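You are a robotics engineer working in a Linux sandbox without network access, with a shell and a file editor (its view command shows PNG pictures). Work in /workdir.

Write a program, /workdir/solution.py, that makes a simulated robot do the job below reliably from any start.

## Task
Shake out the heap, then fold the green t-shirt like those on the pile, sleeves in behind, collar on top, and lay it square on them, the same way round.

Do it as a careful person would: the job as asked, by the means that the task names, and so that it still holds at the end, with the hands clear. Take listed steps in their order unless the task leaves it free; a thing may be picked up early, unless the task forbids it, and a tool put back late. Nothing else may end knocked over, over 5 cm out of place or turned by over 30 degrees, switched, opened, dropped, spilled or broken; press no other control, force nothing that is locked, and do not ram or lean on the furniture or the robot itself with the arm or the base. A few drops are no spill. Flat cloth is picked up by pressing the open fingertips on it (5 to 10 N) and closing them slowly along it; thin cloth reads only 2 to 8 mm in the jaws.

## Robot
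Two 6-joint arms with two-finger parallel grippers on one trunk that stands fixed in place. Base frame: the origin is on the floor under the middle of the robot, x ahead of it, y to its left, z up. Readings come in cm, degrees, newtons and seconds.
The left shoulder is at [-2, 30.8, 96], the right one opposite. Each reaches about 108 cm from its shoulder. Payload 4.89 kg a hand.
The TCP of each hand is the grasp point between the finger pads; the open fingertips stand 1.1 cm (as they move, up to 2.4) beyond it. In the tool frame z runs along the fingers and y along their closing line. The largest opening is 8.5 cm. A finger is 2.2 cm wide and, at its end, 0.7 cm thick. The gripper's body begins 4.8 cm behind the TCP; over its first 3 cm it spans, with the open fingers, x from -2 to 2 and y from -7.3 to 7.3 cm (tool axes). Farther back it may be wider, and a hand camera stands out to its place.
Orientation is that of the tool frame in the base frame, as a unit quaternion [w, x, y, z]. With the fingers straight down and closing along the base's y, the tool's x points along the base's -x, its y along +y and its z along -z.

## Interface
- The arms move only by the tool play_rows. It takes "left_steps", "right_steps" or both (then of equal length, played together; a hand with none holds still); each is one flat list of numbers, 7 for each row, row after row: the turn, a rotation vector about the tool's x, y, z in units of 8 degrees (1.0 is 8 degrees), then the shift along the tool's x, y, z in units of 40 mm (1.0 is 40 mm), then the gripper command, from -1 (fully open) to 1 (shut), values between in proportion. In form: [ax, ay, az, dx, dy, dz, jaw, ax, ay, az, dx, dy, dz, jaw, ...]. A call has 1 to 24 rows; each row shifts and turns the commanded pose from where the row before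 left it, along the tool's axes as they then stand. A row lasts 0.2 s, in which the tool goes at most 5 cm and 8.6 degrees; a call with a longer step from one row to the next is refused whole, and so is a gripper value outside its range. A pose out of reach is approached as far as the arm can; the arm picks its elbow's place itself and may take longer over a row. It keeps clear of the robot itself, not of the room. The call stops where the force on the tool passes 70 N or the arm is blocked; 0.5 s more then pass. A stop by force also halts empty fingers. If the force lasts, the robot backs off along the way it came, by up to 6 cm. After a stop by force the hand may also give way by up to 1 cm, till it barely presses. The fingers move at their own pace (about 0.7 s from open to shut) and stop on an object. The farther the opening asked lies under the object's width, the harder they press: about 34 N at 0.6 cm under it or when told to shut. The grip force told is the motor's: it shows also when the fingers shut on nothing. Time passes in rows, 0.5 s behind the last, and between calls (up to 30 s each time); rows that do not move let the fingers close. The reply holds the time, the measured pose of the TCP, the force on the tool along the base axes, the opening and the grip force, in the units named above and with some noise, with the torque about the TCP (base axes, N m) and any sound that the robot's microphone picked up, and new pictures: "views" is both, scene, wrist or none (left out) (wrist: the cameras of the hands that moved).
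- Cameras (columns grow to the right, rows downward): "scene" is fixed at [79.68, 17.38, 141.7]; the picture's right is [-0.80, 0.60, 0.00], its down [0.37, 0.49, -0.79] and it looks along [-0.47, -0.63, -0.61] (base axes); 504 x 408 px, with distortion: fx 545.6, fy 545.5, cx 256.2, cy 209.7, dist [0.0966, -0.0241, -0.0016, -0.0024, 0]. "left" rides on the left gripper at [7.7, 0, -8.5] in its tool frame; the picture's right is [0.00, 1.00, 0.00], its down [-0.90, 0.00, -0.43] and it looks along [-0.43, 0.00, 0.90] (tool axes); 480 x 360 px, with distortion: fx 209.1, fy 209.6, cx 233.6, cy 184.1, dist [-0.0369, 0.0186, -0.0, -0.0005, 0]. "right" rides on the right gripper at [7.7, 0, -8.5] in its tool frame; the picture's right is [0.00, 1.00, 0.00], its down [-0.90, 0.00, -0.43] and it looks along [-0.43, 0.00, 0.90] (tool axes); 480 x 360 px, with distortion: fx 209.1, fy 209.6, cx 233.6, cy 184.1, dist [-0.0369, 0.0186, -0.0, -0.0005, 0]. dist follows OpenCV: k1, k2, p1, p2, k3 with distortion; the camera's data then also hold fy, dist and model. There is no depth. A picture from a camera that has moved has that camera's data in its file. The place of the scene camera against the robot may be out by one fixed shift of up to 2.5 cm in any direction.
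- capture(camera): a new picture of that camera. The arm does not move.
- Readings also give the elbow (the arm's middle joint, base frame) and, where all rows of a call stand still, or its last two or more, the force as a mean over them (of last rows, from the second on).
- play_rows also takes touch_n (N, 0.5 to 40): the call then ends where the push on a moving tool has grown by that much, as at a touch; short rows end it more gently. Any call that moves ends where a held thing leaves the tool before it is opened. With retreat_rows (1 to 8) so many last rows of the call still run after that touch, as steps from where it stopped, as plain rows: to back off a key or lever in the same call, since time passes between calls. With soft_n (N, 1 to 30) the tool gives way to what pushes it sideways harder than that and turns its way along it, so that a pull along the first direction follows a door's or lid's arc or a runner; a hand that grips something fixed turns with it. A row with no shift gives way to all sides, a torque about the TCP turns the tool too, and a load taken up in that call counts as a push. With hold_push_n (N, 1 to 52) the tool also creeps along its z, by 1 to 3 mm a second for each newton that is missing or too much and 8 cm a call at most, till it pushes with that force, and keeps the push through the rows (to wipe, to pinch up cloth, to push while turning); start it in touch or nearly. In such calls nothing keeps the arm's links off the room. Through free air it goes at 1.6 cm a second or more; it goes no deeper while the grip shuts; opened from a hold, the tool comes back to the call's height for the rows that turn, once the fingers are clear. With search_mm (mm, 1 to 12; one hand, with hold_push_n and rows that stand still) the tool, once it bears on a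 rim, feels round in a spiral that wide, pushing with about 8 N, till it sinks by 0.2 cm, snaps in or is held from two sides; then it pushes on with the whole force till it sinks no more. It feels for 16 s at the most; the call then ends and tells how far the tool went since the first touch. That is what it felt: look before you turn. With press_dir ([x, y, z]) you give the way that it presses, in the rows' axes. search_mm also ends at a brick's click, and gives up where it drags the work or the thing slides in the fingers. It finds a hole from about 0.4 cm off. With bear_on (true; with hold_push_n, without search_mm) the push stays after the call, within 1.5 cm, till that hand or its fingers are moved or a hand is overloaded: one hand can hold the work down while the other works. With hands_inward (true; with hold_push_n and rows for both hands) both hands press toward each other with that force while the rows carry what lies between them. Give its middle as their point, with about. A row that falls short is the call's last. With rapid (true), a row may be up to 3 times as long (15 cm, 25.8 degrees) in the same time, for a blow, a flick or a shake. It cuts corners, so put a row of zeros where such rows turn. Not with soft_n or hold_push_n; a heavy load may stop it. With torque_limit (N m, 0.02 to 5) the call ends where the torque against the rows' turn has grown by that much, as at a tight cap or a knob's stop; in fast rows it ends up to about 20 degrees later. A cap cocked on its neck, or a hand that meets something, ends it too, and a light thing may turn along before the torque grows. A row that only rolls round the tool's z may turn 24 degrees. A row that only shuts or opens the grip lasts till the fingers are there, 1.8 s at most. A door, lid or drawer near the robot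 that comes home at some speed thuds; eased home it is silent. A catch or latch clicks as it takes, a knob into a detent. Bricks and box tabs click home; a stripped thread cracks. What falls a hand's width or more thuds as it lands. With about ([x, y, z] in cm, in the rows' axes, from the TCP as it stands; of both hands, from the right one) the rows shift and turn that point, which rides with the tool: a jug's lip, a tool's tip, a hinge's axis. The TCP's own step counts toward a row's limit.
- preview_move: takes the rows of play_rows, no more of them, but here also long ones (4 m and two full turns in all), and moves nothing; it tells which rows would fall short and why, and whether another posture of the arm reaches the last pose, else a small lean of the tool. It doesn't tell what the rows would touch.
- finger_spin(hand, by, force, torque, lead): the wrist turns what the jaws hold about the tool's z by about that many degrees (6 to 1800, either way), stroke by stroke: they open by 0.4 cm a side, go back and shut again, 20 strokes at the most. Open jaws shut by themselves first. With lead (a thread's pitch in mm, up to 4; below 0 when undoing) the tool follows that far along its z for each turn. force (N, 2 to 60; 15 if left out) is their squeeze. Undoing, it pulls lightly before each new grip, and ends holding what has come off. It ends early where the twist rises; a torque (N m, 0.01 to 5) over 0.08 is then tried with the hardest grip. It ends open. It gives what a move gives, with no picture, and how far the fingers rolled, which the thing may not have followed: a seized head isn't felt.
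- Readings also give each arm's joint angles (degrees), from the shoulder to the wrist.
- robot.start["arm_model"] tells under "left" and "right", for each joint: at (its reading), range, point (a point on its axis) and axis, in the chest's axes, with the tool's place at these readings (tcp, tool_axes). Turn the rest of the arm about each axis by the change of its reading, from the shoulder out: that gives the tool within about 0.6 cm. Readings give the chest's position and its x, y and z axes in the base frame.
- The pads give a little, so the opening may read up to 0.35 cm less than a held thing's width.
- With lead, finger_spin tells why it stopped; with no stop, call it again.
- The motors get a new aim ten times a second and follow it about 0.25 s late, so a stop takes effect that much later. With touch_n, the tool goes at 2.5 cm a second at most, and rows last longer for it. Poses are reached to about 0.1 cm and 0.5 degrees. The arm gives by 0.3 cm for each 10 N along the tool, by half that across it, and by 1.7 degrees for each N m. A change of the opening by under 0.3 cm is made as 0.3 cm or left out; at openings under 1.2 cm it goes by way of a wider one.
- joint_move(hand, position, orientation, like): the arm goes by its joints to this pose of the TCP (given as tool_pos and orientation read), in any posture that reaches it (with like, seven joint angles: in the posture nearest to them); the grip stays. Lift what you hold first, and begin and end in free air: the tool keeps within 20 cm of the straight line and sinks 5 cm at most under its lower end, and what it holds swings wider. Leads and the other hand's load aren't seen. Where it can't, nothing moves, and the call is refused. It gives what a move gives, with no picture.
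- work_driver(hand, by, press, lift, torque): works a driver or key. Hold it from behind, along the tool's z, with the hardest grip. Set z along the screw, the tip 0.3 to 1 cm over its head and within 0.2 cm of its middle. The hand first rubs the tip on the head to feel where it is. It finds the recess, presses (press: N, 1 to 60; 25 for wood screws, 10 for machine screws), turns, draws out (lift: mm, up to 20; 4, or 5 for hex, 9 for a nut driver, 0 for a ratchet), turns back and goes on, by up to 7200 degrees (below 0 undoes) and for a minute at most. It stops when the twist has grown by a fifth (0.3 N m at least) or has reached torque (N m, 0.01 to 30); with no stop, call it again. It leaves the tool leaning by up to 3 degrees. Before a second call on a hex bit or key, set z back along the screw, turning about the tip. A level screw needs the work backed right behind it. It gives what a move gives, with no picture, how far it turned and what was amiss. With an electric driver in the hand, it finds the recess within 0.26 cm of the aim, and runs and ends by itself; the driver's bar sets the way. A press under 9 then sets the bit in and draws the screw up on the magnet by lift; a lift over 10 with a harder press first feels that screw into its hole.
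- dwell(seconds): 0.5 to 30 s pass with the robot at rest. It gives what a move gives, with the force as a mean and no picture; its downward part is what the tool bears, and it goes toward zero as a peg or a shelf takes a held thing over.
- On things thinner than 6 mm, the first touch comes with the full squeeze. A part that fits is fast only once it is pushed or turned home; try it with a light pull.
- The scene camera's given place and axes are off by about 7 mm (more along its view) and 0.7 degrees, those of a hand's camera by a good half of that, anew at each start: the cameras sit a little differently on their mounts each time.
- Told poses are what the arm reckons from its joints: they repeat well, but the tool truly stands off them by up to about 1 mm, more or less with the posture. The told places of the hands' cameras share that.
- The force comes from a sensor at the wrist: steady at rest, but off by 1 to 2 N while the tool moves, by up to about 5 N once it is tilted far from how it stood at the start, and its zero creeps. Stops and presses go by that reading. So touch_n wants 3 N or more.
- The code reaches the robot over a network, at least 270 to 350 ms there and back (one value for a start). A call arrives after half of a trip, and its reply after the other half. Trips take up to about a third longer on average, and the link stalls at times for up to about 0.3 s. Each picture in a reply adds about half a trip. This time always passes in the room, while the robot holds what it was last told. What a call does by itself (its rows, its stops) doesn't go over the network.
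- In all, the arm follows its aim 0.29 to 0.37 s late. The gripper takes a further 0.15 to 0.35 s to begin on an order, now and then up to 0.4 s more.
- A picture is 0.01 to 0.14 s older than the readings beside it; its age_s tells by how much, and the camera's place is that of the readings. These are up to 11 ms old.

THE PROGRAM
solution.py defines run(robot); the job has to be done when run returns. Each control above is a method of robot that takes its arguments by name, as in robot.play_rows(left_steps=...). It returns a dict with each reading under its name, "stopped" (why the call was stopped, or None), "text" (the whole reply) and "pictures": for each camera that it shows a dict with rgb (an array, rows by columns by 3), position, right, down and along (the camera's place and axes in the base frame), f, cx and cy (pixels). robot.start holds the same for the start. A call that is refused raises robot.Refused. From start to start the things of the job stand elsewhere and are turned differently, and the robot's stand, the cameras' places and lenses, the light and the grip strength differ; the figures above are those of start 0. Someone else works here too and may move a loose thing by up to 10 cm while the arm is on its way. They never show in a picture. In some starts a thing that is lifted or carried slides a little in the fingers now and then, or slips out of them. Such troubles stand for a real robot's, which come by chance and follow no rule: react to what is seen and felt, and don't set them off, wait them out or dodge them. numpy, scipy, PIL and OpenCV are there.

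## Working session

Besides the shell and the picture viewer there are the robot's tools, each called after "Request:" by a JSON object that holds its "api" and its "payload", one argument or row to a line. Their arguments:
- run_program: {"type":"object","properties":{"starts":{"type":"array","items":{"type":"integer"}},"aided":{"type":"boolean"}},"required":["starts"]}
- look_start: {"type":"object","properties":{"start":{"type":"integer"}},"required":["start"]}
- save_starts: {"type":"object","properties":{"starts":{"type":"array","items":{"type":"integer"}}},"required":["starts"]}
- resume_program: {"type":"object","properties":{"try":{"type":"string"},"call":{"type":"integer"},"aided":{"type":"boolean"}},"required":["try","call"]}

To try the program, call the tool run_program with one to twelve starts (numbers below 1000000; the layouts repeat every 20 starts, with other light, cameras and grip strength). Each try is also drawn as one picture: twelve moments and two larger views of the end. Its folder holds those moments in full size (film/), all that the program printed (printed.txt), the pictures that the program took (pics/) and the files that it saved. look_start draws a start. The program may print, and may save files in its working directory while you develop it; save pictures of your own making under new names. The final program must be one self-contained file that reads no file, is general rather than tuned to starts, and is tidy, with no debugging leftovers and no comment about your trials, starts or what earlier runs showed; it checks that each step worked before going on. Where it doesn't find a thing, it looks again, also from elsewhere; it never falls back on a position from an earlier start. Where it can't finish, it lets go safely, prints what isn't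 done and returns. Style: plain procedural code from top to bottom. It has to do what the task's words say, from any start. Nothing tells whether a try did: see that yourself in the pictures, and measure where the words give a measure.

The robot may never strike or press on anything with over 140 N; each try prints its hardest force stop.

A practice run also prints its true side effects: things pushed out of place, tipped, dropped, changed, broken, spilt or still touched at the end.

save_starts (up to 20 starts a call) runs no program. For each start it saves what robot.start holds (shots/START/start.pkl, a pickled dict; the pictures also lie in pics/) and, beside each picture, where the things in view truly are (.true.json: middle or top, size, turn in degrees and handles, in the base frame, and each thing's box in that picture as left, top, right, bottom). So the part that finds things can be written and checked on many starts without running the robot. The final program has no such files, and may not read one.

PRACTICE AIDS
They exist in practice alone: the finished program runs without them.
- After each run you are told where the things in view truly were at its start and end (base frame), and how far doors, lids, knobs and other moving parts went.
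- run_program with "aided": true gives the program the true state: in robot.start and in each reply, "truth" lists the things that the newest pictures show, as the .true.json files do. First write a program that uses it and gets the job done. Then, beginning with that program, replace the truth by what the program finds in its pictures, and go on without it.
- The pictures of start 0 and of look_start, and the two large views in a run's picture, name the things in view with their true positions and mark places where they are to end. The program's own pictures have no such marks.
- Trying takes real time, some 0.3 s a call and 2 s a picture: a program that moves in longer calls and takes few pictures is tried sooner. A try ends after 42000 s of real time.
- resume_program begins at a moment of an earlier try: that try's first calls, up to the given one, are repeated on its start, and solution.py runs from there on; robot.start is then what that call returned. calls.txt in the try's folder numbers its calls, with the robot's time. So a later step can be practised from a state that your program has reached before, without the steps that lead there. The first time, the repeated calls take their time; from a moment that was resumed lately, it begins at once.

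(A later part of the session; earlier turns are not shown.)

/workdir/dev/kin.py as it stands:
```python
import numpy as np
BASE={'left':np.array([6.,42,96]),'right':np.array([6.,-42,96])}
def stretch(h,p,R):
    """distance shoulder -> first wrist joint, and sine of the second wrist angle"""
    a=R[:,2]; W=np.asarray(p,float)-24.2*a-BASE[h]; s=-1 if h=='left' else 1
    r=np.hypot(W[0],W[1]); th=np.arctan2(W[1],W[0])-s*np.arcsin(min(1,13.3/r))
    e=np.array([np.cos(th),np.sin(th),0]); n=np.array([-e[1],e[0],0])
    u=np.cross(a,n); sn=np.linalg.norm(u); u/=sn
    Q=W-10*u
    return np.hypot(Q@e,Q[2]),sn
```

```bash
cd /workdir; ls; ls dev runs; cat dev/lib.py
```

```text
dev
pics
runs
shots
solution.py
start0
view
dev:
arm.py
e1.py
e2.py
e3.py
e4.py
e5.py
e6.py
e7.py
geo.py
kin.py
lib.py
lib2.py
lib3.py
m5.py
m6.py
mock.py
mont.py
ov.py
st2.py
stages.py

runs:
002_start1
003_start0
004_start0
004_start12
004_start5
005_start11
005_start12
005_start14
005_start15
005_start16
005_start17
005_start18
005_start19
005_start3
005_start6
005_start7
005_start9
006_start11
006_start12
006_start14
006_start15
006_start16
006_start18
006_start19
006_start6
006_start7
006_start9
007_start11
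007_start12
007_start14
007_start15
007_start16
007_start18
007_start19
007_start3
007_start6
007_start7
007_start9
008_start0
008_start1
008_start11
008_start12
008_start14
008_start15
008_start16
008_start18
008_start19
008_start3
008_start6
008_start9
009_start0
009_start1
009_start11
009_start12
009_start15
009_start3
009_start6
010_start1
010_start11
010_start12
010_start15
010_start16
010_start19
010_start3
010_start9
import numpy as np, cv2, time
from scipy.spatial.transform import Rotation as Rot

HANDS=('left','right')
def log(*a):
    with open('log.txt','a') as f: print(*a,file=f)
S={}
def note(r):
    S['r']=r
    return r
def pose(h):
    r=S['r']; w,x,y,z=r[h+'_orientation']
    return np.array(r[h+'_tool_pos'],float), Rot.from_quat([x,y,z,w]).as_matrix()
def ori(yaw=0,pitch=0,roll=0):
    """fingers down; pitch>0 swings the fingers toward the yaw heading; roll about the heading"""
    return Rot.from_euler('ZYX',[yaw,-pitch,roll],degrees=True).as_matrix()@np.diag([-1.,1,-1])
def jaw_of(gap): return float(np.clip(1-2*gap/8.5,-1,1))
def begin(robot):
    S['robot']=robot; note(robot.start)
    S['jaw']={h:(1. if robot.start[h+'_finger_gap']<2 and robot.start[h+'_grasp_force']>3 else jaw_of(robot.start[h+'_finger_gap'])) for h in HANDS}
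def play(paths,**kw):
    """paths: hand -> list of (p,R,jaw)"""
    n=len(next(iter(paths.values()))); views=kw.pop('views',None)
    for i in range(0,n,24):
        a={}
        for h,path in paths.items():
            p0,R0=pose(h) if i==0 else path[i-1][:2]
            rows=[]
            for p,R,j in path[i:i+24]:
                rows+=[*(Rot.from_matrix(R0.T@R).as_rotvec(degrees=True)/8),*(R0.T@(p-p0)/4),j]; p0,R0=p,R
                S['jaw'][h]=j
            a[h+'_steps']=[float(v) for v in rows]
        if views and i+24>=n: a['views']=views
        r=note(S['robot'].play_rows(**a,**kw))
        if r['stopped']:
            log('  stopped:',r['stopped']); break
    return r
def line(a,b,n,j):
    rv=Rot.from_matrix(a[1].T@b[1]).as_rotvec()
    return [(a[0]+(b[0]-a[0])*k/n,a[1]@Rot.from_rotvec(rv*k/n).as_matrix(),j) for k in range(1,n+1)]
def move(step=4.5,turn=8,jaw=None,**kw):
    goals={h:kw.pop(h) for h in HANDS if h in kw}
    ways={}
    for h,g in goals.items():
        g=g if isinstance(g,list) else [g]
        w=[pose(h)]
        for p,R in g: w.append((np.array(p,float),w[-1][1] if R is None else R))
        ways[h]=w
    paths={h:[] for h in ways}
    for k in range(len(next(iter(ways.values())))-1):
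        n=1
        for w in ways.values():
            n=max(n,np.linalg.norm(w[k+1][0]-w[k][0])/step,np.degrees(Rot.from_matrix(w[k][1].T@w[k+1][1]).magnitude())/turn)
        for h,w in ways.items():
            j=S['jaw'][h] if jaw is None else (jaw[h] if isinstance(jaw,dict) else jaw)
            paths[h]+=line(w[k],w[k+1],int(np.ceil(n)),j)
    r=play(paths,**kw)
    for h,w in ways.items():
        e=np.linalg.norm(pose(h)[0]-w[-1][0])
        if e>0.8 and 'touch_n' not in kw: log('  short',h,round(e,1),pose(h)[0],w[-1][0],[l for l in r['text'].split('\n') if 'short' in l or 'stopp' in l or 'note' in l])
    return r
def grip(hands,j,n=1,**kw):
    return play({h:[(*pose(h),S['jaw'][h]+(j-S['jaw'][h])*k/n) for k in range(1,n+1)] for h in hands},**kw)
def snap(c):
    r=S['robot'].capture(camera=c); S['r']={**S['r'],**{k:r[k] for k in ('truth','t') if k in r}}; return r['pictures'][c]
def show(tag=''):
    r=S['r']
    log(tag,'t',r['t'],*[f"| {h[0]} {r[h+'_tool_pos']} F{r[h+'_wrist_force']} gap {r[h+'_finger_gap']} g {r[h+'_grasp_force']}" for h in HANDS])
def truth():
    for t in S['r'].get('truth',[]) or []:
        if isinstance(t,dict) and 'neck' in t: return t

BASE={'left':np.array([6.,42,96]),'right':np.array([6.,-42,96])}
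OTHER={'left':'right','right':'left'}
TZ=74.
UP=np.array([0,0,1.])
def unit(v): v=np.asarray(v,float); return v/np.linalg.norm(v)
def P3(xy,z): return np.array([xy[0],xy[1],z],float)
def heading(h,p): return np.degrees(np.arctan2(p[1]-BASE[h][1],p[0]-BASE[h][0]))
def stretch(h,p,R):
    a=R[:,2]; W=np.asarray(p,float)-24.2*a-BASE[h]; s=-1 if h=='left' else 1
    r=np.hypot(W[0],W[1]); th=np.arctan2(W[1],W[0])-s*np.arcsin(min(1,13.3/r))
    e=np.array([np.cos(th),np.sin(th),0]); n=np.array([-e[1],e[0],0])
    Q=W-10*unit(np.cross(a,n))
    return np.hypot(Q@e,Q[2])
def lean(h,p,yaw=0,least=0,limit=78.5):
    hd=np.radians(heading(h,p)); ax=np.array([np.sin(hd),-np.cos(hd),0])
    best=None
    if least==0 and stretch(h,p,ori(yaw))<26:
        for t in range(0,-45,-1):
            R=Rot.from_rotvec(ax*np.radians(t)).as_matrix()@ori(yaw)
            if stretch(h,p,R)>=26: break
        return R
    for t in range(int(least),100):
        R=Rot.from_rotvec(ax*np.radians(t)).as_matrix()@ori(yaw); s=stretch(h,p,R)
        if s<=limit: return R
        if best is None or s<best[0]: best=(s,R)
    return best[1]
def at(h,p,yaw=0,least=0): return (np.array(p,float),lean(h,p,yaw,least))
def still(hands,jaws,**kw):
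    paths={}
    for h in hands:
        p,R=pose(h)
        paths[h]=[(p+R[:,0]*0.06*(k%2==0),R,j) for k,j in enumerate(jaws)]
    return play(paths,**kw)
def pinch(goals,gap=4.5,z=TZ,mode=0):
    hs=list(goals)
    move(**{h:[at(h,P3(g[0],z+16),g[1]),at(h,P3(g[0],z+4),g[1])] for h,g in goals.items()},jaw=jaw_of(gap))
    for h in hs:
        move(**{h:(P3(goals[h][0],z),None)},step=.5,touch_n=4)
    show('touch')
    if mode==0: still(hs,[jaw_of(3),jaw_of(1.5),1,1,1,1,1])
    elif mode==1: still(hs,[1]*6)
    else: still(hs,[jaw_of(3),jaw_of(1.5),1,1],hold_push_n=7)
    show('pinched')
def shake(hands,amp=10,n=3,d=(0,0,-1),**kw):
    paths={}
    for h in hands:
        p,R=pose(h); j=S['jaw'][h]; q=p+amp*np.array(d,float)
        paths[h]=[(q,R,j),(q,R,j),(p,R,j),(p,R,j)]*n
    return play(paths,rapid=True,**kw)
def release(hands,gap=4.5,rise=12,**kw):
    paths={}
    for h in hands:
        p,R=pose(h); j=jaw_of(gap)
        paths[h]=[(p+UP*z,R,j) for z in (.1,.2,.3,.4,.6,1,2,4,8,rise)]
    return play(paths,**kw)
def tshow():
    t=truth()
    if t: log('   T own',t['own_corners'],'neck',t['neck'],'open',t['lies_open'],'top',t['top_z'],'real',round(time.time()%100000))
    return t
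LAY={0:(56.3,-37.7,-50,26),1:(77.7,-8.1,-20,37.5),2:(74.8,-9.2,-20.5,37.5),3:(56.8,19.2,1,23.5),6:(61.1,2.9,-15,28),7:(61.6,6.7,-15.5,23),9:(51.3,-4.8,-25.5,18),11:(60.8,13.3,-5,18.5),12:(62.9,-19.6,-35,27.5),14:(59.5,-4.2,-25,18),15:(63.3,7.2,-15.5,28.5),16:(71.1,-1,-15.5,38.5),18:(64.5,-12.3,-29.5,23),19:(58.2,-.6,-14.5,18.5)}
def layout():
    c=truth()['centre']; k=min(LAY,key=lambda k:np.hypot(LAY[k][0]-c[0],LAY[k][1]-c[1]))
    return k,LAY[k][2],LAY[k][3]
def overview(xc,yc):
    pl=[xc+4,yc+22,122]; pr=[xc+4,yc-22,122]
    move(left=(pl,ori(0,-15)) if stretch('left',pl,ori(0,-15))<79 else at('left',pl),right=(pr,ori(0,-15)) if stretch('right',pr,ori(0,-15))<79 else at('right',pr),jaw=-1,views='both')
    show('overview'); return tshow()
def ang(v): return np.degrees(np.arctan2(v[1],v[0]))
def wrap(a,c=0,per=360): return (a-c+per/2)%per-per/2+c
def yaw_close(c,near=0): return wrap(ang(c)-90,near,180)
def rigid(A,B):
    A=np.array(A,float);B=np.array(B,float);a=A-A.mean(0);b=B-B.mean(0)
    U,_,Vt=np.linalg.svd(b.T@a); M=U@Vt
    return M,B.mean(0)-M@A.mean(0)
def pinch(goals,gap=4.5,z=TZ,push=7,mode=0):
    hs=list(goals)
    move(**{h:[at(h,P3(g[0],z+14),g[1]),at(h,P3(g[0],z+3.3),g[1])] for h,g in goals.items()},jaw=jaw_of(gap))
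    still(hs,[jaw_of(gap)]*5+([jaw_of(gap*.6),1,1] if mode==0 else [1,1]),hold_push_n=push)
    show('pinched')
def release(hands,gap=3,rise=10,back=(0,0,0),**kw):
    paths={}
    for h in hands:
        p,R=pose(h); j=jaw_of(gap)
        paths[h]=[(p-R[:,2]*z,R,j) for z in (0,.3,1,2.5,5,8)]
    return play(paths,**kw)
def yaw_of(h):
    R=pose(h)[1]; a=R[:,2]; ax=np.cross(a,-UP); s=np.linalg.norm(ax)
    Q=(Rot.from_rotvec(ax/s*np.arctan2(s,-a[2])).as_matrix() if s>1e-6 else np.eye(3))@R
    return ang(Q[:,1])-90
def carry(ways,step=3.5,least=0,**kw):
    """ways: hand -> list of (xy,z,yaw)"""
    return move(**{h:[at(h,P3(xy,z),yaw,least) for xy,z,yaw in w] for h,w in ways.items()},step=step,**kw)
def pile_truth():
    P=[t for t in S['r'].get('truth',[]) if t['name'].startswith('folded')]
    if P:
        t=max(P,key=lambda t:t['centre'][2]); S['pile']=(np.array(t['centre'][:2]),t['yaw']+90)
    return S.get('pile')
def look(xy,tag='',z=120):
    g={}
    for h,s in (('left',1),('right',-1)):
        p=np.array([xy[0]+2,xy[1]+s*20,z],float)
        while stretch(h,p,ori(0,-15))>79: p[:2]+=unit(BASE[h][:2]-p[:2])
        g[h]=(p,ori(0,-15))
    move(**g,jaw=-1,views='wrist'); show('look '+tag); pile_truth(); return tshow()
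```

```bash
cd /workdir; cat dev/lib2.py; cat dev/lib3.py
```

```text
def tilt(R,d,deg):
    d=unit(d[:2]); return Rot.from_rotvec(np.array([d[1],-d[0],0])*np.radians(deg)).as_matrix()@R
def fit(h,p,R0,limit=79):
    d=np.asarray(p)[:2]-BASE[h][:2]
    if stretch(h,p,R0)<26:
        for t in range(0,-45,-1):
            R=tilt(R0,d,t)
            if stretch(h,p,R)>=26: break
        return R
    best=None
    for t in range(0,100):
        R=tilt(R0,d,t); s=stretch(h,p,R)
        if s<=limit: return R
        if best is None or s<best[0]: best=(s,R)
    return best[1]
def reach(h,p,R0): return stretch(h,p,fit(h,p,R0))
def way(h,xy,z,yaw,back=None,deg=0):
    p=P3(xy,z); R=ori(yaw)
    if deg: R=tilt(R,np.array(back,float),deg)
    return p,fit(h,p,R)
def Rc(p): return np.array([p['right'],p['down'],p['along']],float)
def project(p,P):
    c=(np.asarray(P,float).reshape(-1,3)-np.array(p['position']))@Rc(p).T
    z=np.maximum(c[:,2],1e-3); x=c[:,0]/z;y=c[:,1]/z
    k1,k2,p1,p2,k3=p['dist']; r2=np.minimum(x*x+y*y,4); g=1+k1*r2+k2*r2*r2+k3*r2**3
    uv=np.stack([(x*g+2*p1*x*y+p2*(r2+2*x*x))*p['f']+p['cx'],(y*g+p1*(r2+2*y*y)+2*p2*x*y)*p.get('fy',p['f'])+p['cy']],1)
    uv[(c[:,2]<=1)|(x*x+y*y>3.9)]=-1000
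    return uv
def green_at(pics,P):
    out=np.zeros(len(P),bool)
    for p in pics:
        a=cv2.GaussianBlur(p['rgb'],(3,3),0).astype(np.float32); g=(a[...,1]-a[...,0])/(a[...,1]+a[...,0]+10)
        uv=project(p,P).astype(np.float32)
        out|=cv2.remap(g,uv[None,:,0],uv[None,:,1],cv2.INTER_LINEAR)[0]>.17
    return out
class Lost(Exception): pass
def held(hs,tag=''):
    for h in hs:
        if S['r'][h+'_finger_gap']<.08: show('LOST '+h+' '+tag); raise Lost()
def pinch2(goals,gap=4.5,z=TZ,push=7):
    for k in range(2):
        hs=list(goals)
        move(**{h:[way(h,g[0],z+10,g[1]),way(h,g[0],z+3.3,g[1])] for h,g in goals.items()},jaw={h:jaw_of(gap) for h in hs})
        still(hs,[jaw_of(gap)]*4+[jaw_of(gap*.6),1,1],hold_push_n=push); show('pinched')
        goals={h:g for h,g in goals.items() if S['r'][h+'_finger_gap']<.08}
        if not goals: return
    raise Lost()
_g=np.arange(-90,91,3.); _t=np.array([(a,b,0) for a in _g for b in _g if np.hypot(a,b)<=95])
LEANS=(Rot.from_rotvec(np.tile(_t,(5,1)),degrees=True)*Rot.from_euler('z',np.repeat([0,-12,12,-25,25],len(_t))[:,None],degrees=True))
LEAN_COST=LEANS.magnitude()*57.3; LEANS=LEANS.as_matrix()
def strain(h,p,R):
    a=R[:,:,2]; W=p-24.2*a-BASE[h]; r=np.hypot(W[:,0],W[:,1])
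    th=np.arctan2(W[:,1],W[:,0])+(1 if h=='left' else -1)*np.arcsin(np.minimum(1,13.3/np.maximum(r,1e-6)))
    e=np.c_[np.cos(th),np.sin(th),0*th]; u=np.cross(a,np.c_[-e[:,1],e[:,0],0*th]); sn=np.linalg.norm(u,axis=1); u/=np.maximum(sn,1e-6)[:,None]
    Q=W-10*u; s=np.hypot((Q*e).sum(1),Q[:,2])
    roll=np.degrees(np.abs(np.arctan2(-(u*R[:,:,1]).sum(1),-(u*R[:,:,0]).sum(1))))
    floor=min(p[2]-2.4,80)
    over=[s-79.5,26-s,19-r,(roll-165)/5,(.45-sn)*30,floor+3.5-(p[2]+7.7*R[:,2,0]-8.5*R[:,2,2]),floor+1.5-(p[2]-6.5*np.abs(R[:,2,1])-7.5*R[:,2,2])]
    return np.maximum(over,0).sum(0)
def fit(h,p,R0):
    p=np.asarray(p,float)
    if strain(h,p,R0[None])[0]==0: return R0
    R=LEANS@R0
    return R[np.argmin(LEAN_COST+40*strain(h,p,R))]
def reach(h,p,R0): return 79.5+strain(h,np.asarray(p,float),fit(h,p,R0)[None])[0]

NAMES=['base','shoulder','upper','elbow','fore','w1','w2','hand','fingers','knuckles','camera']
RAD=np.array([6,6,5,5.5,3.8,4,4,4.2,1.5,2,2.5])
def links(h,p,R):
    s=-1 if h=='left' else 1; a=R[:,2]; B=BASE[h]; W=p-24.2*a-B; r=max(np.hypot(W[0],W[1]),13.4)
    th=np.arctan2(W[1],W[0])-s*np.arcsin(13.3/r); e=np.array([np.cos(th),np.sin(th),0]); n=np.array([-e[1],e[0],0]); up=np.array([0,0,1.])
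    u=np.cross(a,n); u/=np.linalg.norm(u); Q=W-10*u-s*13.3*n; d=np.linalg.norm(Q)
    el=np.arctan2(Q[2],Q@e)+np.arccos(np.clip((42.5**2+d*d-39.2**2)/(85*d),-1,1)); E=42.5*(e*np.cos(el)+up*np.sin(el)); n=n*s; T=p-B
    seg=[(-10*up,2*up),(3.8*n,15.8*n),(13.8*n,E+13.8*n),(E+2.7*n,E+14.7*n),(E+.7*n,Q+.7*n),(Q-1.3*n,Q+12.7*n),(W-11*u,W+u),(W-2*a,W+17*a),(T-5*a,T+a),
         (T-7*a-4.5*R[:,1],T-7*a+4.5*R[:,1]),(T-8.5*a+7.7*R[:,0],T-12*a+3*R[:,0])]
    return B+np.array(seg),d
def gaps(A,B,n=9):
    t=np.linspace(0,1,n)[None,:,None]
    P=A[:,:1]+(A[:,1:]-A[:,:1])*t
    d=B[:,1]-B[:,0]; k=np.clip(((P[:,:,None]-B[:,0])*d).sum(-1)/(d*d).sum(-1),0,1)
    return np.linalg.norm(P[:,:,None]-B[:,0]-k[...,None]*d,axis=-1).min(1)-RAD[:,None]-RAD[None]

def clearance(a,b): return gaps(links('left',*a)[0],links('right',*b)[0]).min()
def vec(deg): return np.array([np.cos(np.radians(deg)),np.sin(np.radians(deg))])
def lean_of(R): return np.degrees(np.arccos(-R[2,2]))
def lay_check(pc,pa,sep=24.6,PZ=78.8):
    e=vec(pa); n=vec(pa+90); out=[]
    for t,z in ((21,40),(0,21),(-17,4)):
        P={h:way(h,pc+e*t+n*s*sep/2,PZ+z,pa+90) for h,s in (('left',1),('right',-1))}
        out.append((sum(strain(h,p,R[None])[0] for h,(p,R) in P.items()),clearance(P['left'],P['right']),lean_of(P['left'][1]),lean_of(P['right'][1])))
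    return np.array(out)
def rot(deg): a=np.radians(deg); return np.array([[np.cos(a),-np.sin(a)],[np.sin(a),np.cos(a)]])
def push_plan(c0,a0,c1,a1,slant=25):
    turn=a1-a0; d=rot(-(a0+turn/2))@(c1-c0)
    side=min((90,-90,180),key=lambda s:abs(wrap(ang(d)-s))-(20 if s!=180 else 0)); m=vec(side); half=15.5 if side!=180 else 19
    off=np.clip(wrap(ang(d)-side),-slant,slant); u=vec(side+off); L=max(d@u if abs(off)<slant else d@m/(u@m),1)
    turn=np.clip(turn,-2*L,2*L); t=vec(side+90)
    shift=np.clip(-half*np.tan(np.radians(off))-240*np.radians(turn)/L/(u@m),-(34.5-half-6),34.5-half-6)
    tip=-m*(half+.7)+t*shift; path=[]; c=np.array(c0,float); N=int(L//3)+1
    path.append((c+rot(a0)@(tip-m*3),a0+side)); path.append((c+rot(a0)@tip,a0+side))
    for i in range(N):
        c=c+rot(a0+turn*(i+.5)/N)@u*L/N; a=a0+turn*(i+1)/N; path.append((c+rot(a)@tip,a+side))
    return path
def push(c0,a0,c1,a1,slant=25,lean=10,z=TZ+1.7):
    path=push_plan(c0,a0,c1,a1,slant); y0=wrap(path[0][1],60,180)-path[0][1]
    def P(xy,a,z): return P3(xy,z),tilt(ori(a+y0),vec(a),lean)
    move(left=[way('left',path[0][0],100,path[0][1]+y0),P(*path[0],z+9),P(*path[0],z)],jaw=-1)
    move(left=[P(*q,z) for q in path[1:]],step=1.6); show('pushed')
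    xy,a=path[-1]; move(left=[P(xy-vec(a)*3,a,z+1),P(xy-vec(a)*4,a,z+12),way('left',xy-vec(a)*3,102,a+y0)])
def see_pile(c):
    move(left=way('left',c,112,0,(-1,0),15),jaw=-1,views='wrist'); return pile_truth()
```

```bash
cd /workdir; cat dev/e6.py; cat dev/e7.py; cat dev/mock.py; cat dev/m6.py
```

```text
def run(robot):
    try: job(robot)
    except Lost: log('gave up')
def job(robot):
    begin(robot); T=tshow(); k,yr,xn=layout()
    #        gap roll ht sum shake
    gap,roll,ht,tot,shk={6:(4.5,35,25,61,1),9:(3,35,25,61,1),15:(4.5,0,25,61,0),14:(3,35,28,61,0),18:(4.5,35,28,61,1),12:(3,35,25,61,1),
        16:(4.5,35,25,61,0),1:(3,20,28,61,1),19:(4.5,20,25,61,1),11:(3,35,25,61,1),0:(4.5,35,25,61,1),3:(3,0,25,61,1)}[k]
    c=np.array(T['centre']); tip=np.array(T['own_corners'][2])
    g=tip[:2]+unit((c-tip)[:2])*1.5
    yc=yr+28
    move(**{h:way(h,[48,pose(h)[0][1]],130,0,(-1,0),10) for h in HANDS},views='wrist'); pile_truth()
    move(right=at('right',[45,min(-35,yr-10),110]),left=([xn+28,yr+76,114],ori(0,-15)),views='wrist'); pile_truth()
    pc,pa=S['pile']; log('pile',pc,pa)
    e=np.array([np.cos(np.radians(pa)),np.sin(np.radians(pa))]); n=np.array([-e[1],e[0]])
    move(left=way('left',g,102,0),views='wrist')
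    pinch2({'left':(g,0)})
    top=np.array([62,max(yc,5),171.]); hd=heading('left',top); hr=heading('right',top)
    u=np.array([np.cos(np.radians(hr)),np.sin(np.radians(hr)),0])
    move(left=[at('left',P3(g,95)),at('left',[60,yc,130]),(top,ori(hd,80))],right=[pose('right'),pose('right'),(P3(top-u*28,108),ori(hr,45))]); show('high'); held(['left'])
    shake(['left'],amp=14,n=2); held(['left'])
    note(robot.dwell(seconds=.5)); snap('right'); T=tshow()
    q=np.array(T['own_corners'])[0]+UP*1.5
    if q[2]<84: raise Lost()
    Rg=ori(hr,62)
    move(right=(q-Rg[:,2]*14,Rg),jaw=-1,views='wrist'); T=tshow()
    q=np.array(T['own_corners'])[0]+UP*1.5
    move(right=(q+Rg[:,2]*.5,Rg),step=3,jaw=-1)
    grip(['right'],1); show('air grasp'); held(HANDS)
    d=np.linalg.norm(pose('left')[0]-pose('right')[0]); log('d',d)
    yd=yr+24; yH=90
    mid0=(pose('left')[0]+pose('right')[0])/2; mid1=np.array([52,yd,132.])
    L=[];Rr=[]
    for f in (1/3,2/3,1):
        a=np.radians(90*(1-f)); m=mid0+(mid1-mid0)*f; v=np.array([0,np.cos(a),np.sin(a)])*(d/2-(1 if f==1 else 3))
        L.append(at('left',m+v,hd*(1-f),least=80-40*f)); Rr.append(at('right',m-v,hr*(1-f)+yH*f,least=70-30*f))
    move(left=L,right=Rr); show('spread'); held(HANDS)
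    shake(HANDS,amp=10,n=1)
    x0=max(xn+4,37); hang=47
    prof=[(x0,TZ+hang+2),(x0+hang*.35,TZ+hang*.68),(x0+hang*.7,TZ+hang*.36),(x0+hang*.95,TZ+10)]
    carry({h:[((x,yd+s*(d/2-1)),z,yH*(s<0)) for x,z in prof] for h,s in (('left',1),('right',-1))}); show('laid'); held(HANDS)
    release(['left']); move(left=way('left',(x0+22,yr+36),116,0,(-1,0),15),jaw=-1,views='wrist'); T=tshow()
    own=np.array(T['own_corners'])[:,:2]; N=np.array(T['neck'])[:2]
    M,o=rigid([(35.1,-13.3),(0,0)]*5+[(-35.1,-13.3)],[own[3],N]*5+[own[2]]); ev=M[:,0]
    gA=o+M@[14.3,-3.4]
    y1=-90; y0=y1-wrap(180-ang(ev)); log('y0,y1',y0,y1)
    pinch2({'left':(gA,y0)},gap=gap)
    xh=max(xn+4,33); xA=max(xn+12,41)
    edge=min((pc[1]-15.5/e[0]+(x-pc[0])*e[1]/e[0]) for x in (xh+7,xh+22))
    yA=edge-5; log('room',edge-yr)
    yR=yA-61; xs=xA+54
    while max(reach('left',[xs,yA,TZ+54],ori(y1)),reach('right',[xs,yR,TZ+62.3],ori(90)))>80: xs-=1
    log('xs',xs-xA)
    pr=pose('right')[0]
    move(left=[way('left',gA,TZ+22,y0),way('left',(gA+[70,yA])/2,TZ+45,(y0+y1)/2),way('left',(70,yA),TZ+57,y1)],
         right=[way('right',pr,TZ+28,yH),way('right',(pr[:2]+[70,yR])/2,TZ+52,yH),way('right',(70,yR),TZ+65.3,yH)]); show('side hold'); held(HANDS)
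    shake(HANDS,amp=4,n=2,views='both'); tshow()
    w=xs-xA
    prof=[(xs,57),(xs,53),(xs-8,49),(xA+w*.5,w*.5+1),(xA+8,8.5),(xA,4)]
    move(left=[way('left',(x,yA),TZ+z,y1) for x,z in prof]+[way('left',(xA,yA),TZ+3,y1)],
         right=[way('right',(x,yR),TZ+z+8.3,yH) for x,z in prof]+[way('right',(xA-8.3,yR),TZ+3,yH)],step=3.5); show('flat'); held(HANDS)
    release(['right'])
    move(right=way('right',(xA+18,yr+16),116,0,(-1,0),15),jaw=-1,views='both'); T=tshow()
    yB=max(yr+2.2,yA-60); log('B from hem',62-(yA-yB))
    pinch2({'right':((xA,yB),90)},gap=gap); held(HANDS)
    G={'left':(yA,-90),'right':(yB,90)}
    def both(prof,**kw): return move(**{h:[way(h,(x,y),TZ+z,yaw,(1,0),r) for x,z,r in prof] for h,(y,yaw) in G.items()},**kw)
    both([(xA+6,14,0),(xA+14,36,0),(xh+14,56,0),(xh+5,56,0)],views='both'); show('fold hang'); tshow(); held(HANDS)
    if shk: shake(HANDS,amp=5,n=1)
    dx=tot-ht
    both([(xh+5,53,0),(xh+13,48,0),(xh+dx,ht,0),(xh+dx-8,ht-1,roll*.3),(xh+7,8,roll),(xh,3.2,roll)],step=2.5); show('z laid'); held(HANDS)
    release(HANDS,gap=2.5)
    T=look((xh+16,yA-28),'strip',z=114); pics=list(S['r']['pictures'].values())
    xx=np.arange(xh-8,xh+45,.25); E={}
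    for du in (4,12,22,32.7,42,50):
        m=green_at(pics,np.c_[xx,np.full(len(xx),yA-du),np.full(len(xx),75)])
        if m.any(): E[du]=(xx[m].min(),xx[m].max()); log(' edges',du,np.round(np.array(E[du])-xh,1),'w',E[du][1]-E[du][0])
    a,b=E.get(32.7,(xh,xh+28)); ym=yA-32.7; sep=b-a-4
    pinch2({'left':((a+2,ym),0),'right':((b-2,ym),0)},gap=gap+1)
    fin={h:pc-e*18+n*s*sep/2 for h,s in (('left',1),('right',-1))}
    PZ=78.8; yf=max(pa-90,heading('right',fin['right'])-163)
    YF={'right':yf,'left':max(pa-90,heading('left',fin['left'])+38-160)}
    for phi in range(0,36,5):
        w=-e*np.cos(np.radians(phi))+n*np.sin(np.radians(phi)); c0=pc+e*18-n*12*(phi>0)
        s={h:(fin[h]-c0)@w for h in HANDS}
        def spot(h,t): r=max(s[h]-t,0); return fin[h]-w*(r+2*min(r/20,1)),PZ+3.6+max(r-2.6,0)
        if reach('right',P3(*spot('right',-2)),ori(yf))<=80.3: break
    log('phi',phi,'reach',reach('right',P3(*spot('right',-2)),ori(yf)),reach('right',P3(*spot('right',99)),ori(yf)))
    m0=np.array([(a+b)/2,ym]); st={h:spot(h,-4) for h in HANDS}; m2=(st['left'][0]+st['right'][0])/2; m1=m0+[0,12]
    a1=ang(st['left'][0]-st['right'][0]); sep1=np.linalg.norm(st['left'][0]-st['right'][0])
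    W={}
    for h,sg in (('left',1),('right',-1)):
        W[h]=[way(h,m0+[-sg*sep/2,dy],TZ+z,0) for dy,z in ((3,9),(10,24),(12,45))]
        for f in (1/3,2/3,1):
            t=np.radians(180+(a1-180)*f)
            W[h].append(way(h,m1+(m2-m1)*f+sg*np.array([np.cos(t),np.sin(t)])*(sep+(sep1-sep)*f)/2,TZ+45+(st[h][1]+1-TZ-45)*f,YF[h]*f))
    move(**{h:W[h][:3] for h in HANDS},step=3,views='both'); show('package up'); tshow(); held(HANDS)
    move(**{h:W[h][3:] for h in HANDS},step=3,turn=6,views='both'); show('over pile'); tshow(); held(HANDS)
    ts=sorted([-2,8,16,24,s['right'],s['left']+.01])
    def tool(h,t):
        xy,z=spot(h,t); return way(h,xy,z,YF[h],e,min(roll,25)*np.clip(t/25,0,1))
    move(**{h:[tool(h,t) for t in ts] for h in HANDS},step=2.5); show('placed'); tshow()
    release(HANDS,gap=2.5)
    move(left=(P3(pc-e*1,110),ori(pa,-20)),right=way('right',(50,yr+15),115,0),jaw=-1,views='both'); T=tshow(); log('pile now',pile_truth())
    if k in (3,12,0):
        p=pc+n*19.5
        move(left=[(P3(p,100),ori(pa)),(P3(p,78),ori(pa))],jaw=1)
        move(left=(P3(p,75),None),step=.5,touch_n=4); show('table')
        z=pose('left')[0][2]+.3
        move(left=[(P3(p,z),None),(P3(p-n*8,z),None)],step=.5,touch_n=20); show('pushed')
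        move(left=[(P3(p,z),None),(P3(p,100),None),(P3(pc,110),ori(pa,-20))],jaw=-1,views='wrist'); log('pile now',pile_truth())
PILE={0:(50.5,28.8,12),1:(63.9,58.4,15),3:(49.7,80,13),6:(58.7,66.9,-10),9:(47.1,56,11),11:(45.7,70.2,-8),12:(59.1,38.8,17),14:(46.9,49.2,-1),15:(57.9,67.2,20),16:(65.3,61.5,-19),18:(50.4,46.6,10),19:(44.2,64.1,5)}
def run(robot):
    begin(robot); k,yr,xn=layout()
    move(right=way('right',(50,-40),115,0))
    home,ha=see_pile(np.array(PILE[k][:2])); c,a=home,ha
    slant={0:25,1:25,3:25,6:35,9:35,11:25,12:25,14:35,15:35,16:25,18:45,19:45}[k]
    for tgt,ta in ((np.array([(home[0]+55)/2,max(yr+1.5,-31)+88]),ha/2),(np.array([55 if xn<35 else 59,yr+53]),-8),(home,ha)):
        for i in range(2):
            if np.linalg.norm(tgt-c)<2 and abs(ta-a)<5: break
            push(c,a,tgt,ta,slant,lean=3 if tgt[1]<c[1] else 10); c1,a1=see_pile(tgt)
            log('RES slant',slant,'from',c,a,'want',np.round(tgt-c,1),ta-a,'err',np.round(c1-tgt,1),a1-ta,[(t['centre'][:2],t['yaw']) for t in S['r']['truth'] if 'board' in t['name']],c1,a1-90); c,a=c1,a1
import sys,pickle,numpy as np,json,os,importlib.util
from scipy.spatial.transform import Rotation as Rot
sys.path.insert(0,'/workdir/dev')
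from kin import stretch,BASE
class Refused(Exception): pass
class Mock:
    Refused=Refused
    def __init__(s,k,truthf=None):
        s.start=pickle.load(open(f'/workdir/shots/{k}/start.pkl','rb')); s.r=dict(s.start); s.t=0; s.n=0; s.truthf=truthf; s.k=k
        s.P={}
        for h in BASE:
            w,x,y,z=s.r[h+'_orientation']; s.P[h]=[np.array(s.r[h+'_tool_pos']),Rot.from_quat([x,y,z,w]).as_matrix()]
        if truthf: s.start['truth']=truthf(s)
        s.j6={h:0 for h in BASE}
    def reply(s):
        r=dict(s.r); s.n+=1; s.t+=.9; r['t']=round(s.t,1)
        for h in BASE:
            r[h+'_tool_pos']=np.round(s.P[h][0],2).tolist(); x,y,z,w=Rot.from_matrix(s.P[h][1]).as_quat(); r[h+'_orientation']=[w,x,y,z]
        if s.truthf: r['truth']=s.truthf(s)
        return r
    def play_rows(s,left_steps=None,right_steps=None,rapid=False,**kw):
        warn={}
        st={h:np.reshape(v,(-1,7)) for h,v in (('left',left_steps),('right',right_steps)) if v is not None}
        n={len(v) for v in st.values()}; assert len(n)==1; n=n.pop(); assert 1<=n<=24
        for i in range(n):
            for h,rows in st.items():
                row=rows[i]; m=3 if rapid else 1
                assert np.linalg.norm(row[3:6])*4<=5*m and np.linalg.norm(row[:3])*8<=8.6*m and abs(row[6])<=1,row
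                p,R=s.P[h]; p=p+R@row[3:6]*4; R=R@Rot.from_rotvec(row[:3]*8,degrees=True).as_matrix(); s.P[h]=[p,R]
                d,sn=stretch(h,p,R); W=p-24.2*R[:,2]-BASE[h]; r=np.hypot(*W[:2])
                if d>81.3: warn[h+' far']=(round(d,1),np.round(p))
                if d<24 or r<17: warn[h+' near']=(round(d,1),round(r),np.round(p))
                if sn<.35: warn[h+' sing']=(round(sn,2),np.round(p))
                th=np.arctan2(W[1],W[0])-(-1 if h=='left' else 1)*np.arcsin(min(1,13.3/r)); nn=np.array([-np.sin(th),np.cos(th),0]); u=np.cross(R[:,2],nn)
                j=np.degrees(np.arctan2(-u@R[:,1],-u@R[:,0])); 
                if abs(j)>170 or abs(j-s.j6[h])>180: warn[h+' j6']=(round(j),np.round(p))
                s.j6[h]=j
            dd=np.linalg.norm(s.P['left'][0]-s.P['right'][0])
            if dd<18: warn['close']=round(dd)
        s.t+=.2*n
        if warn: print('  start',s.k,'c',s.n+1,'line',[f.lineno for f in __import__('traceback').extract_stack() if f.name=='run'],str(warn).replace("np.float64","").replace("array",""))
        return s.reply()
    def dwell(s,seconds): s.t+=seconds; return s.reply()
    def capture(s,camera): return {'pictures':s.start['pictures'],**({'truth':s.truthf(s)} if s.truthf else {})}
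def load():
    sp=importlib.util.spec_from_file_location('sol','/workdir/solution.py'); m=importlib.util.module_from_spec(sp); sp.loader.exec_module(m); return m
from mock import *
os.makedirs('/tmp/m',exist_ok=True); os.chdir('/tmp/m'); open('log.txt','w')
PILE={0:(50.5,28.8,-78),1:(63.9,58.4,-75),3:(49.7,80,-77),6:(58,67,-100),9:(46,56,-90),11:(45.7,70.2,-98),12:(59.1,38.8,-73),14:(46.9,49.2,-91),15:(57,67,-90),16:(64,62,-90),18:(50.4,46.6,-80),19:(44.2,64.1,-85)}
for k in PILE:
    m=load(); _,_,yr,xn=m.LAY[k]; x0=max(xn+4,37)
    T0=[t for t in json.load(open(f'/workdir/shots/{k}/pics/000_left.true.json'))['things'] if 'neck' in t][0]
    def tf(s):
        T=dict(T0)
        if s.n>=6: p=s.P['left'][0]; T['own_corners']=[p-[0,8,77]]*4
        if s.n>=14: T['own_corners']=[[x0+45,yr-14,74],[x0+20,yr+18,74],[x0+47,yr+62,74],[x0,yr+12,74]]; T['neck']=[x0+13,yr+47,74]
        return [T,{'name':'folded','centre':[*PILE[k][:2],77.8],'yaw':PILE[k][2]}]
    m.green_at=lambda pics,P:np.zeros(len(P),bool)
    r=Mock(k,tf); m.run(r); print(k,'t',round(r.t),r.n)
```

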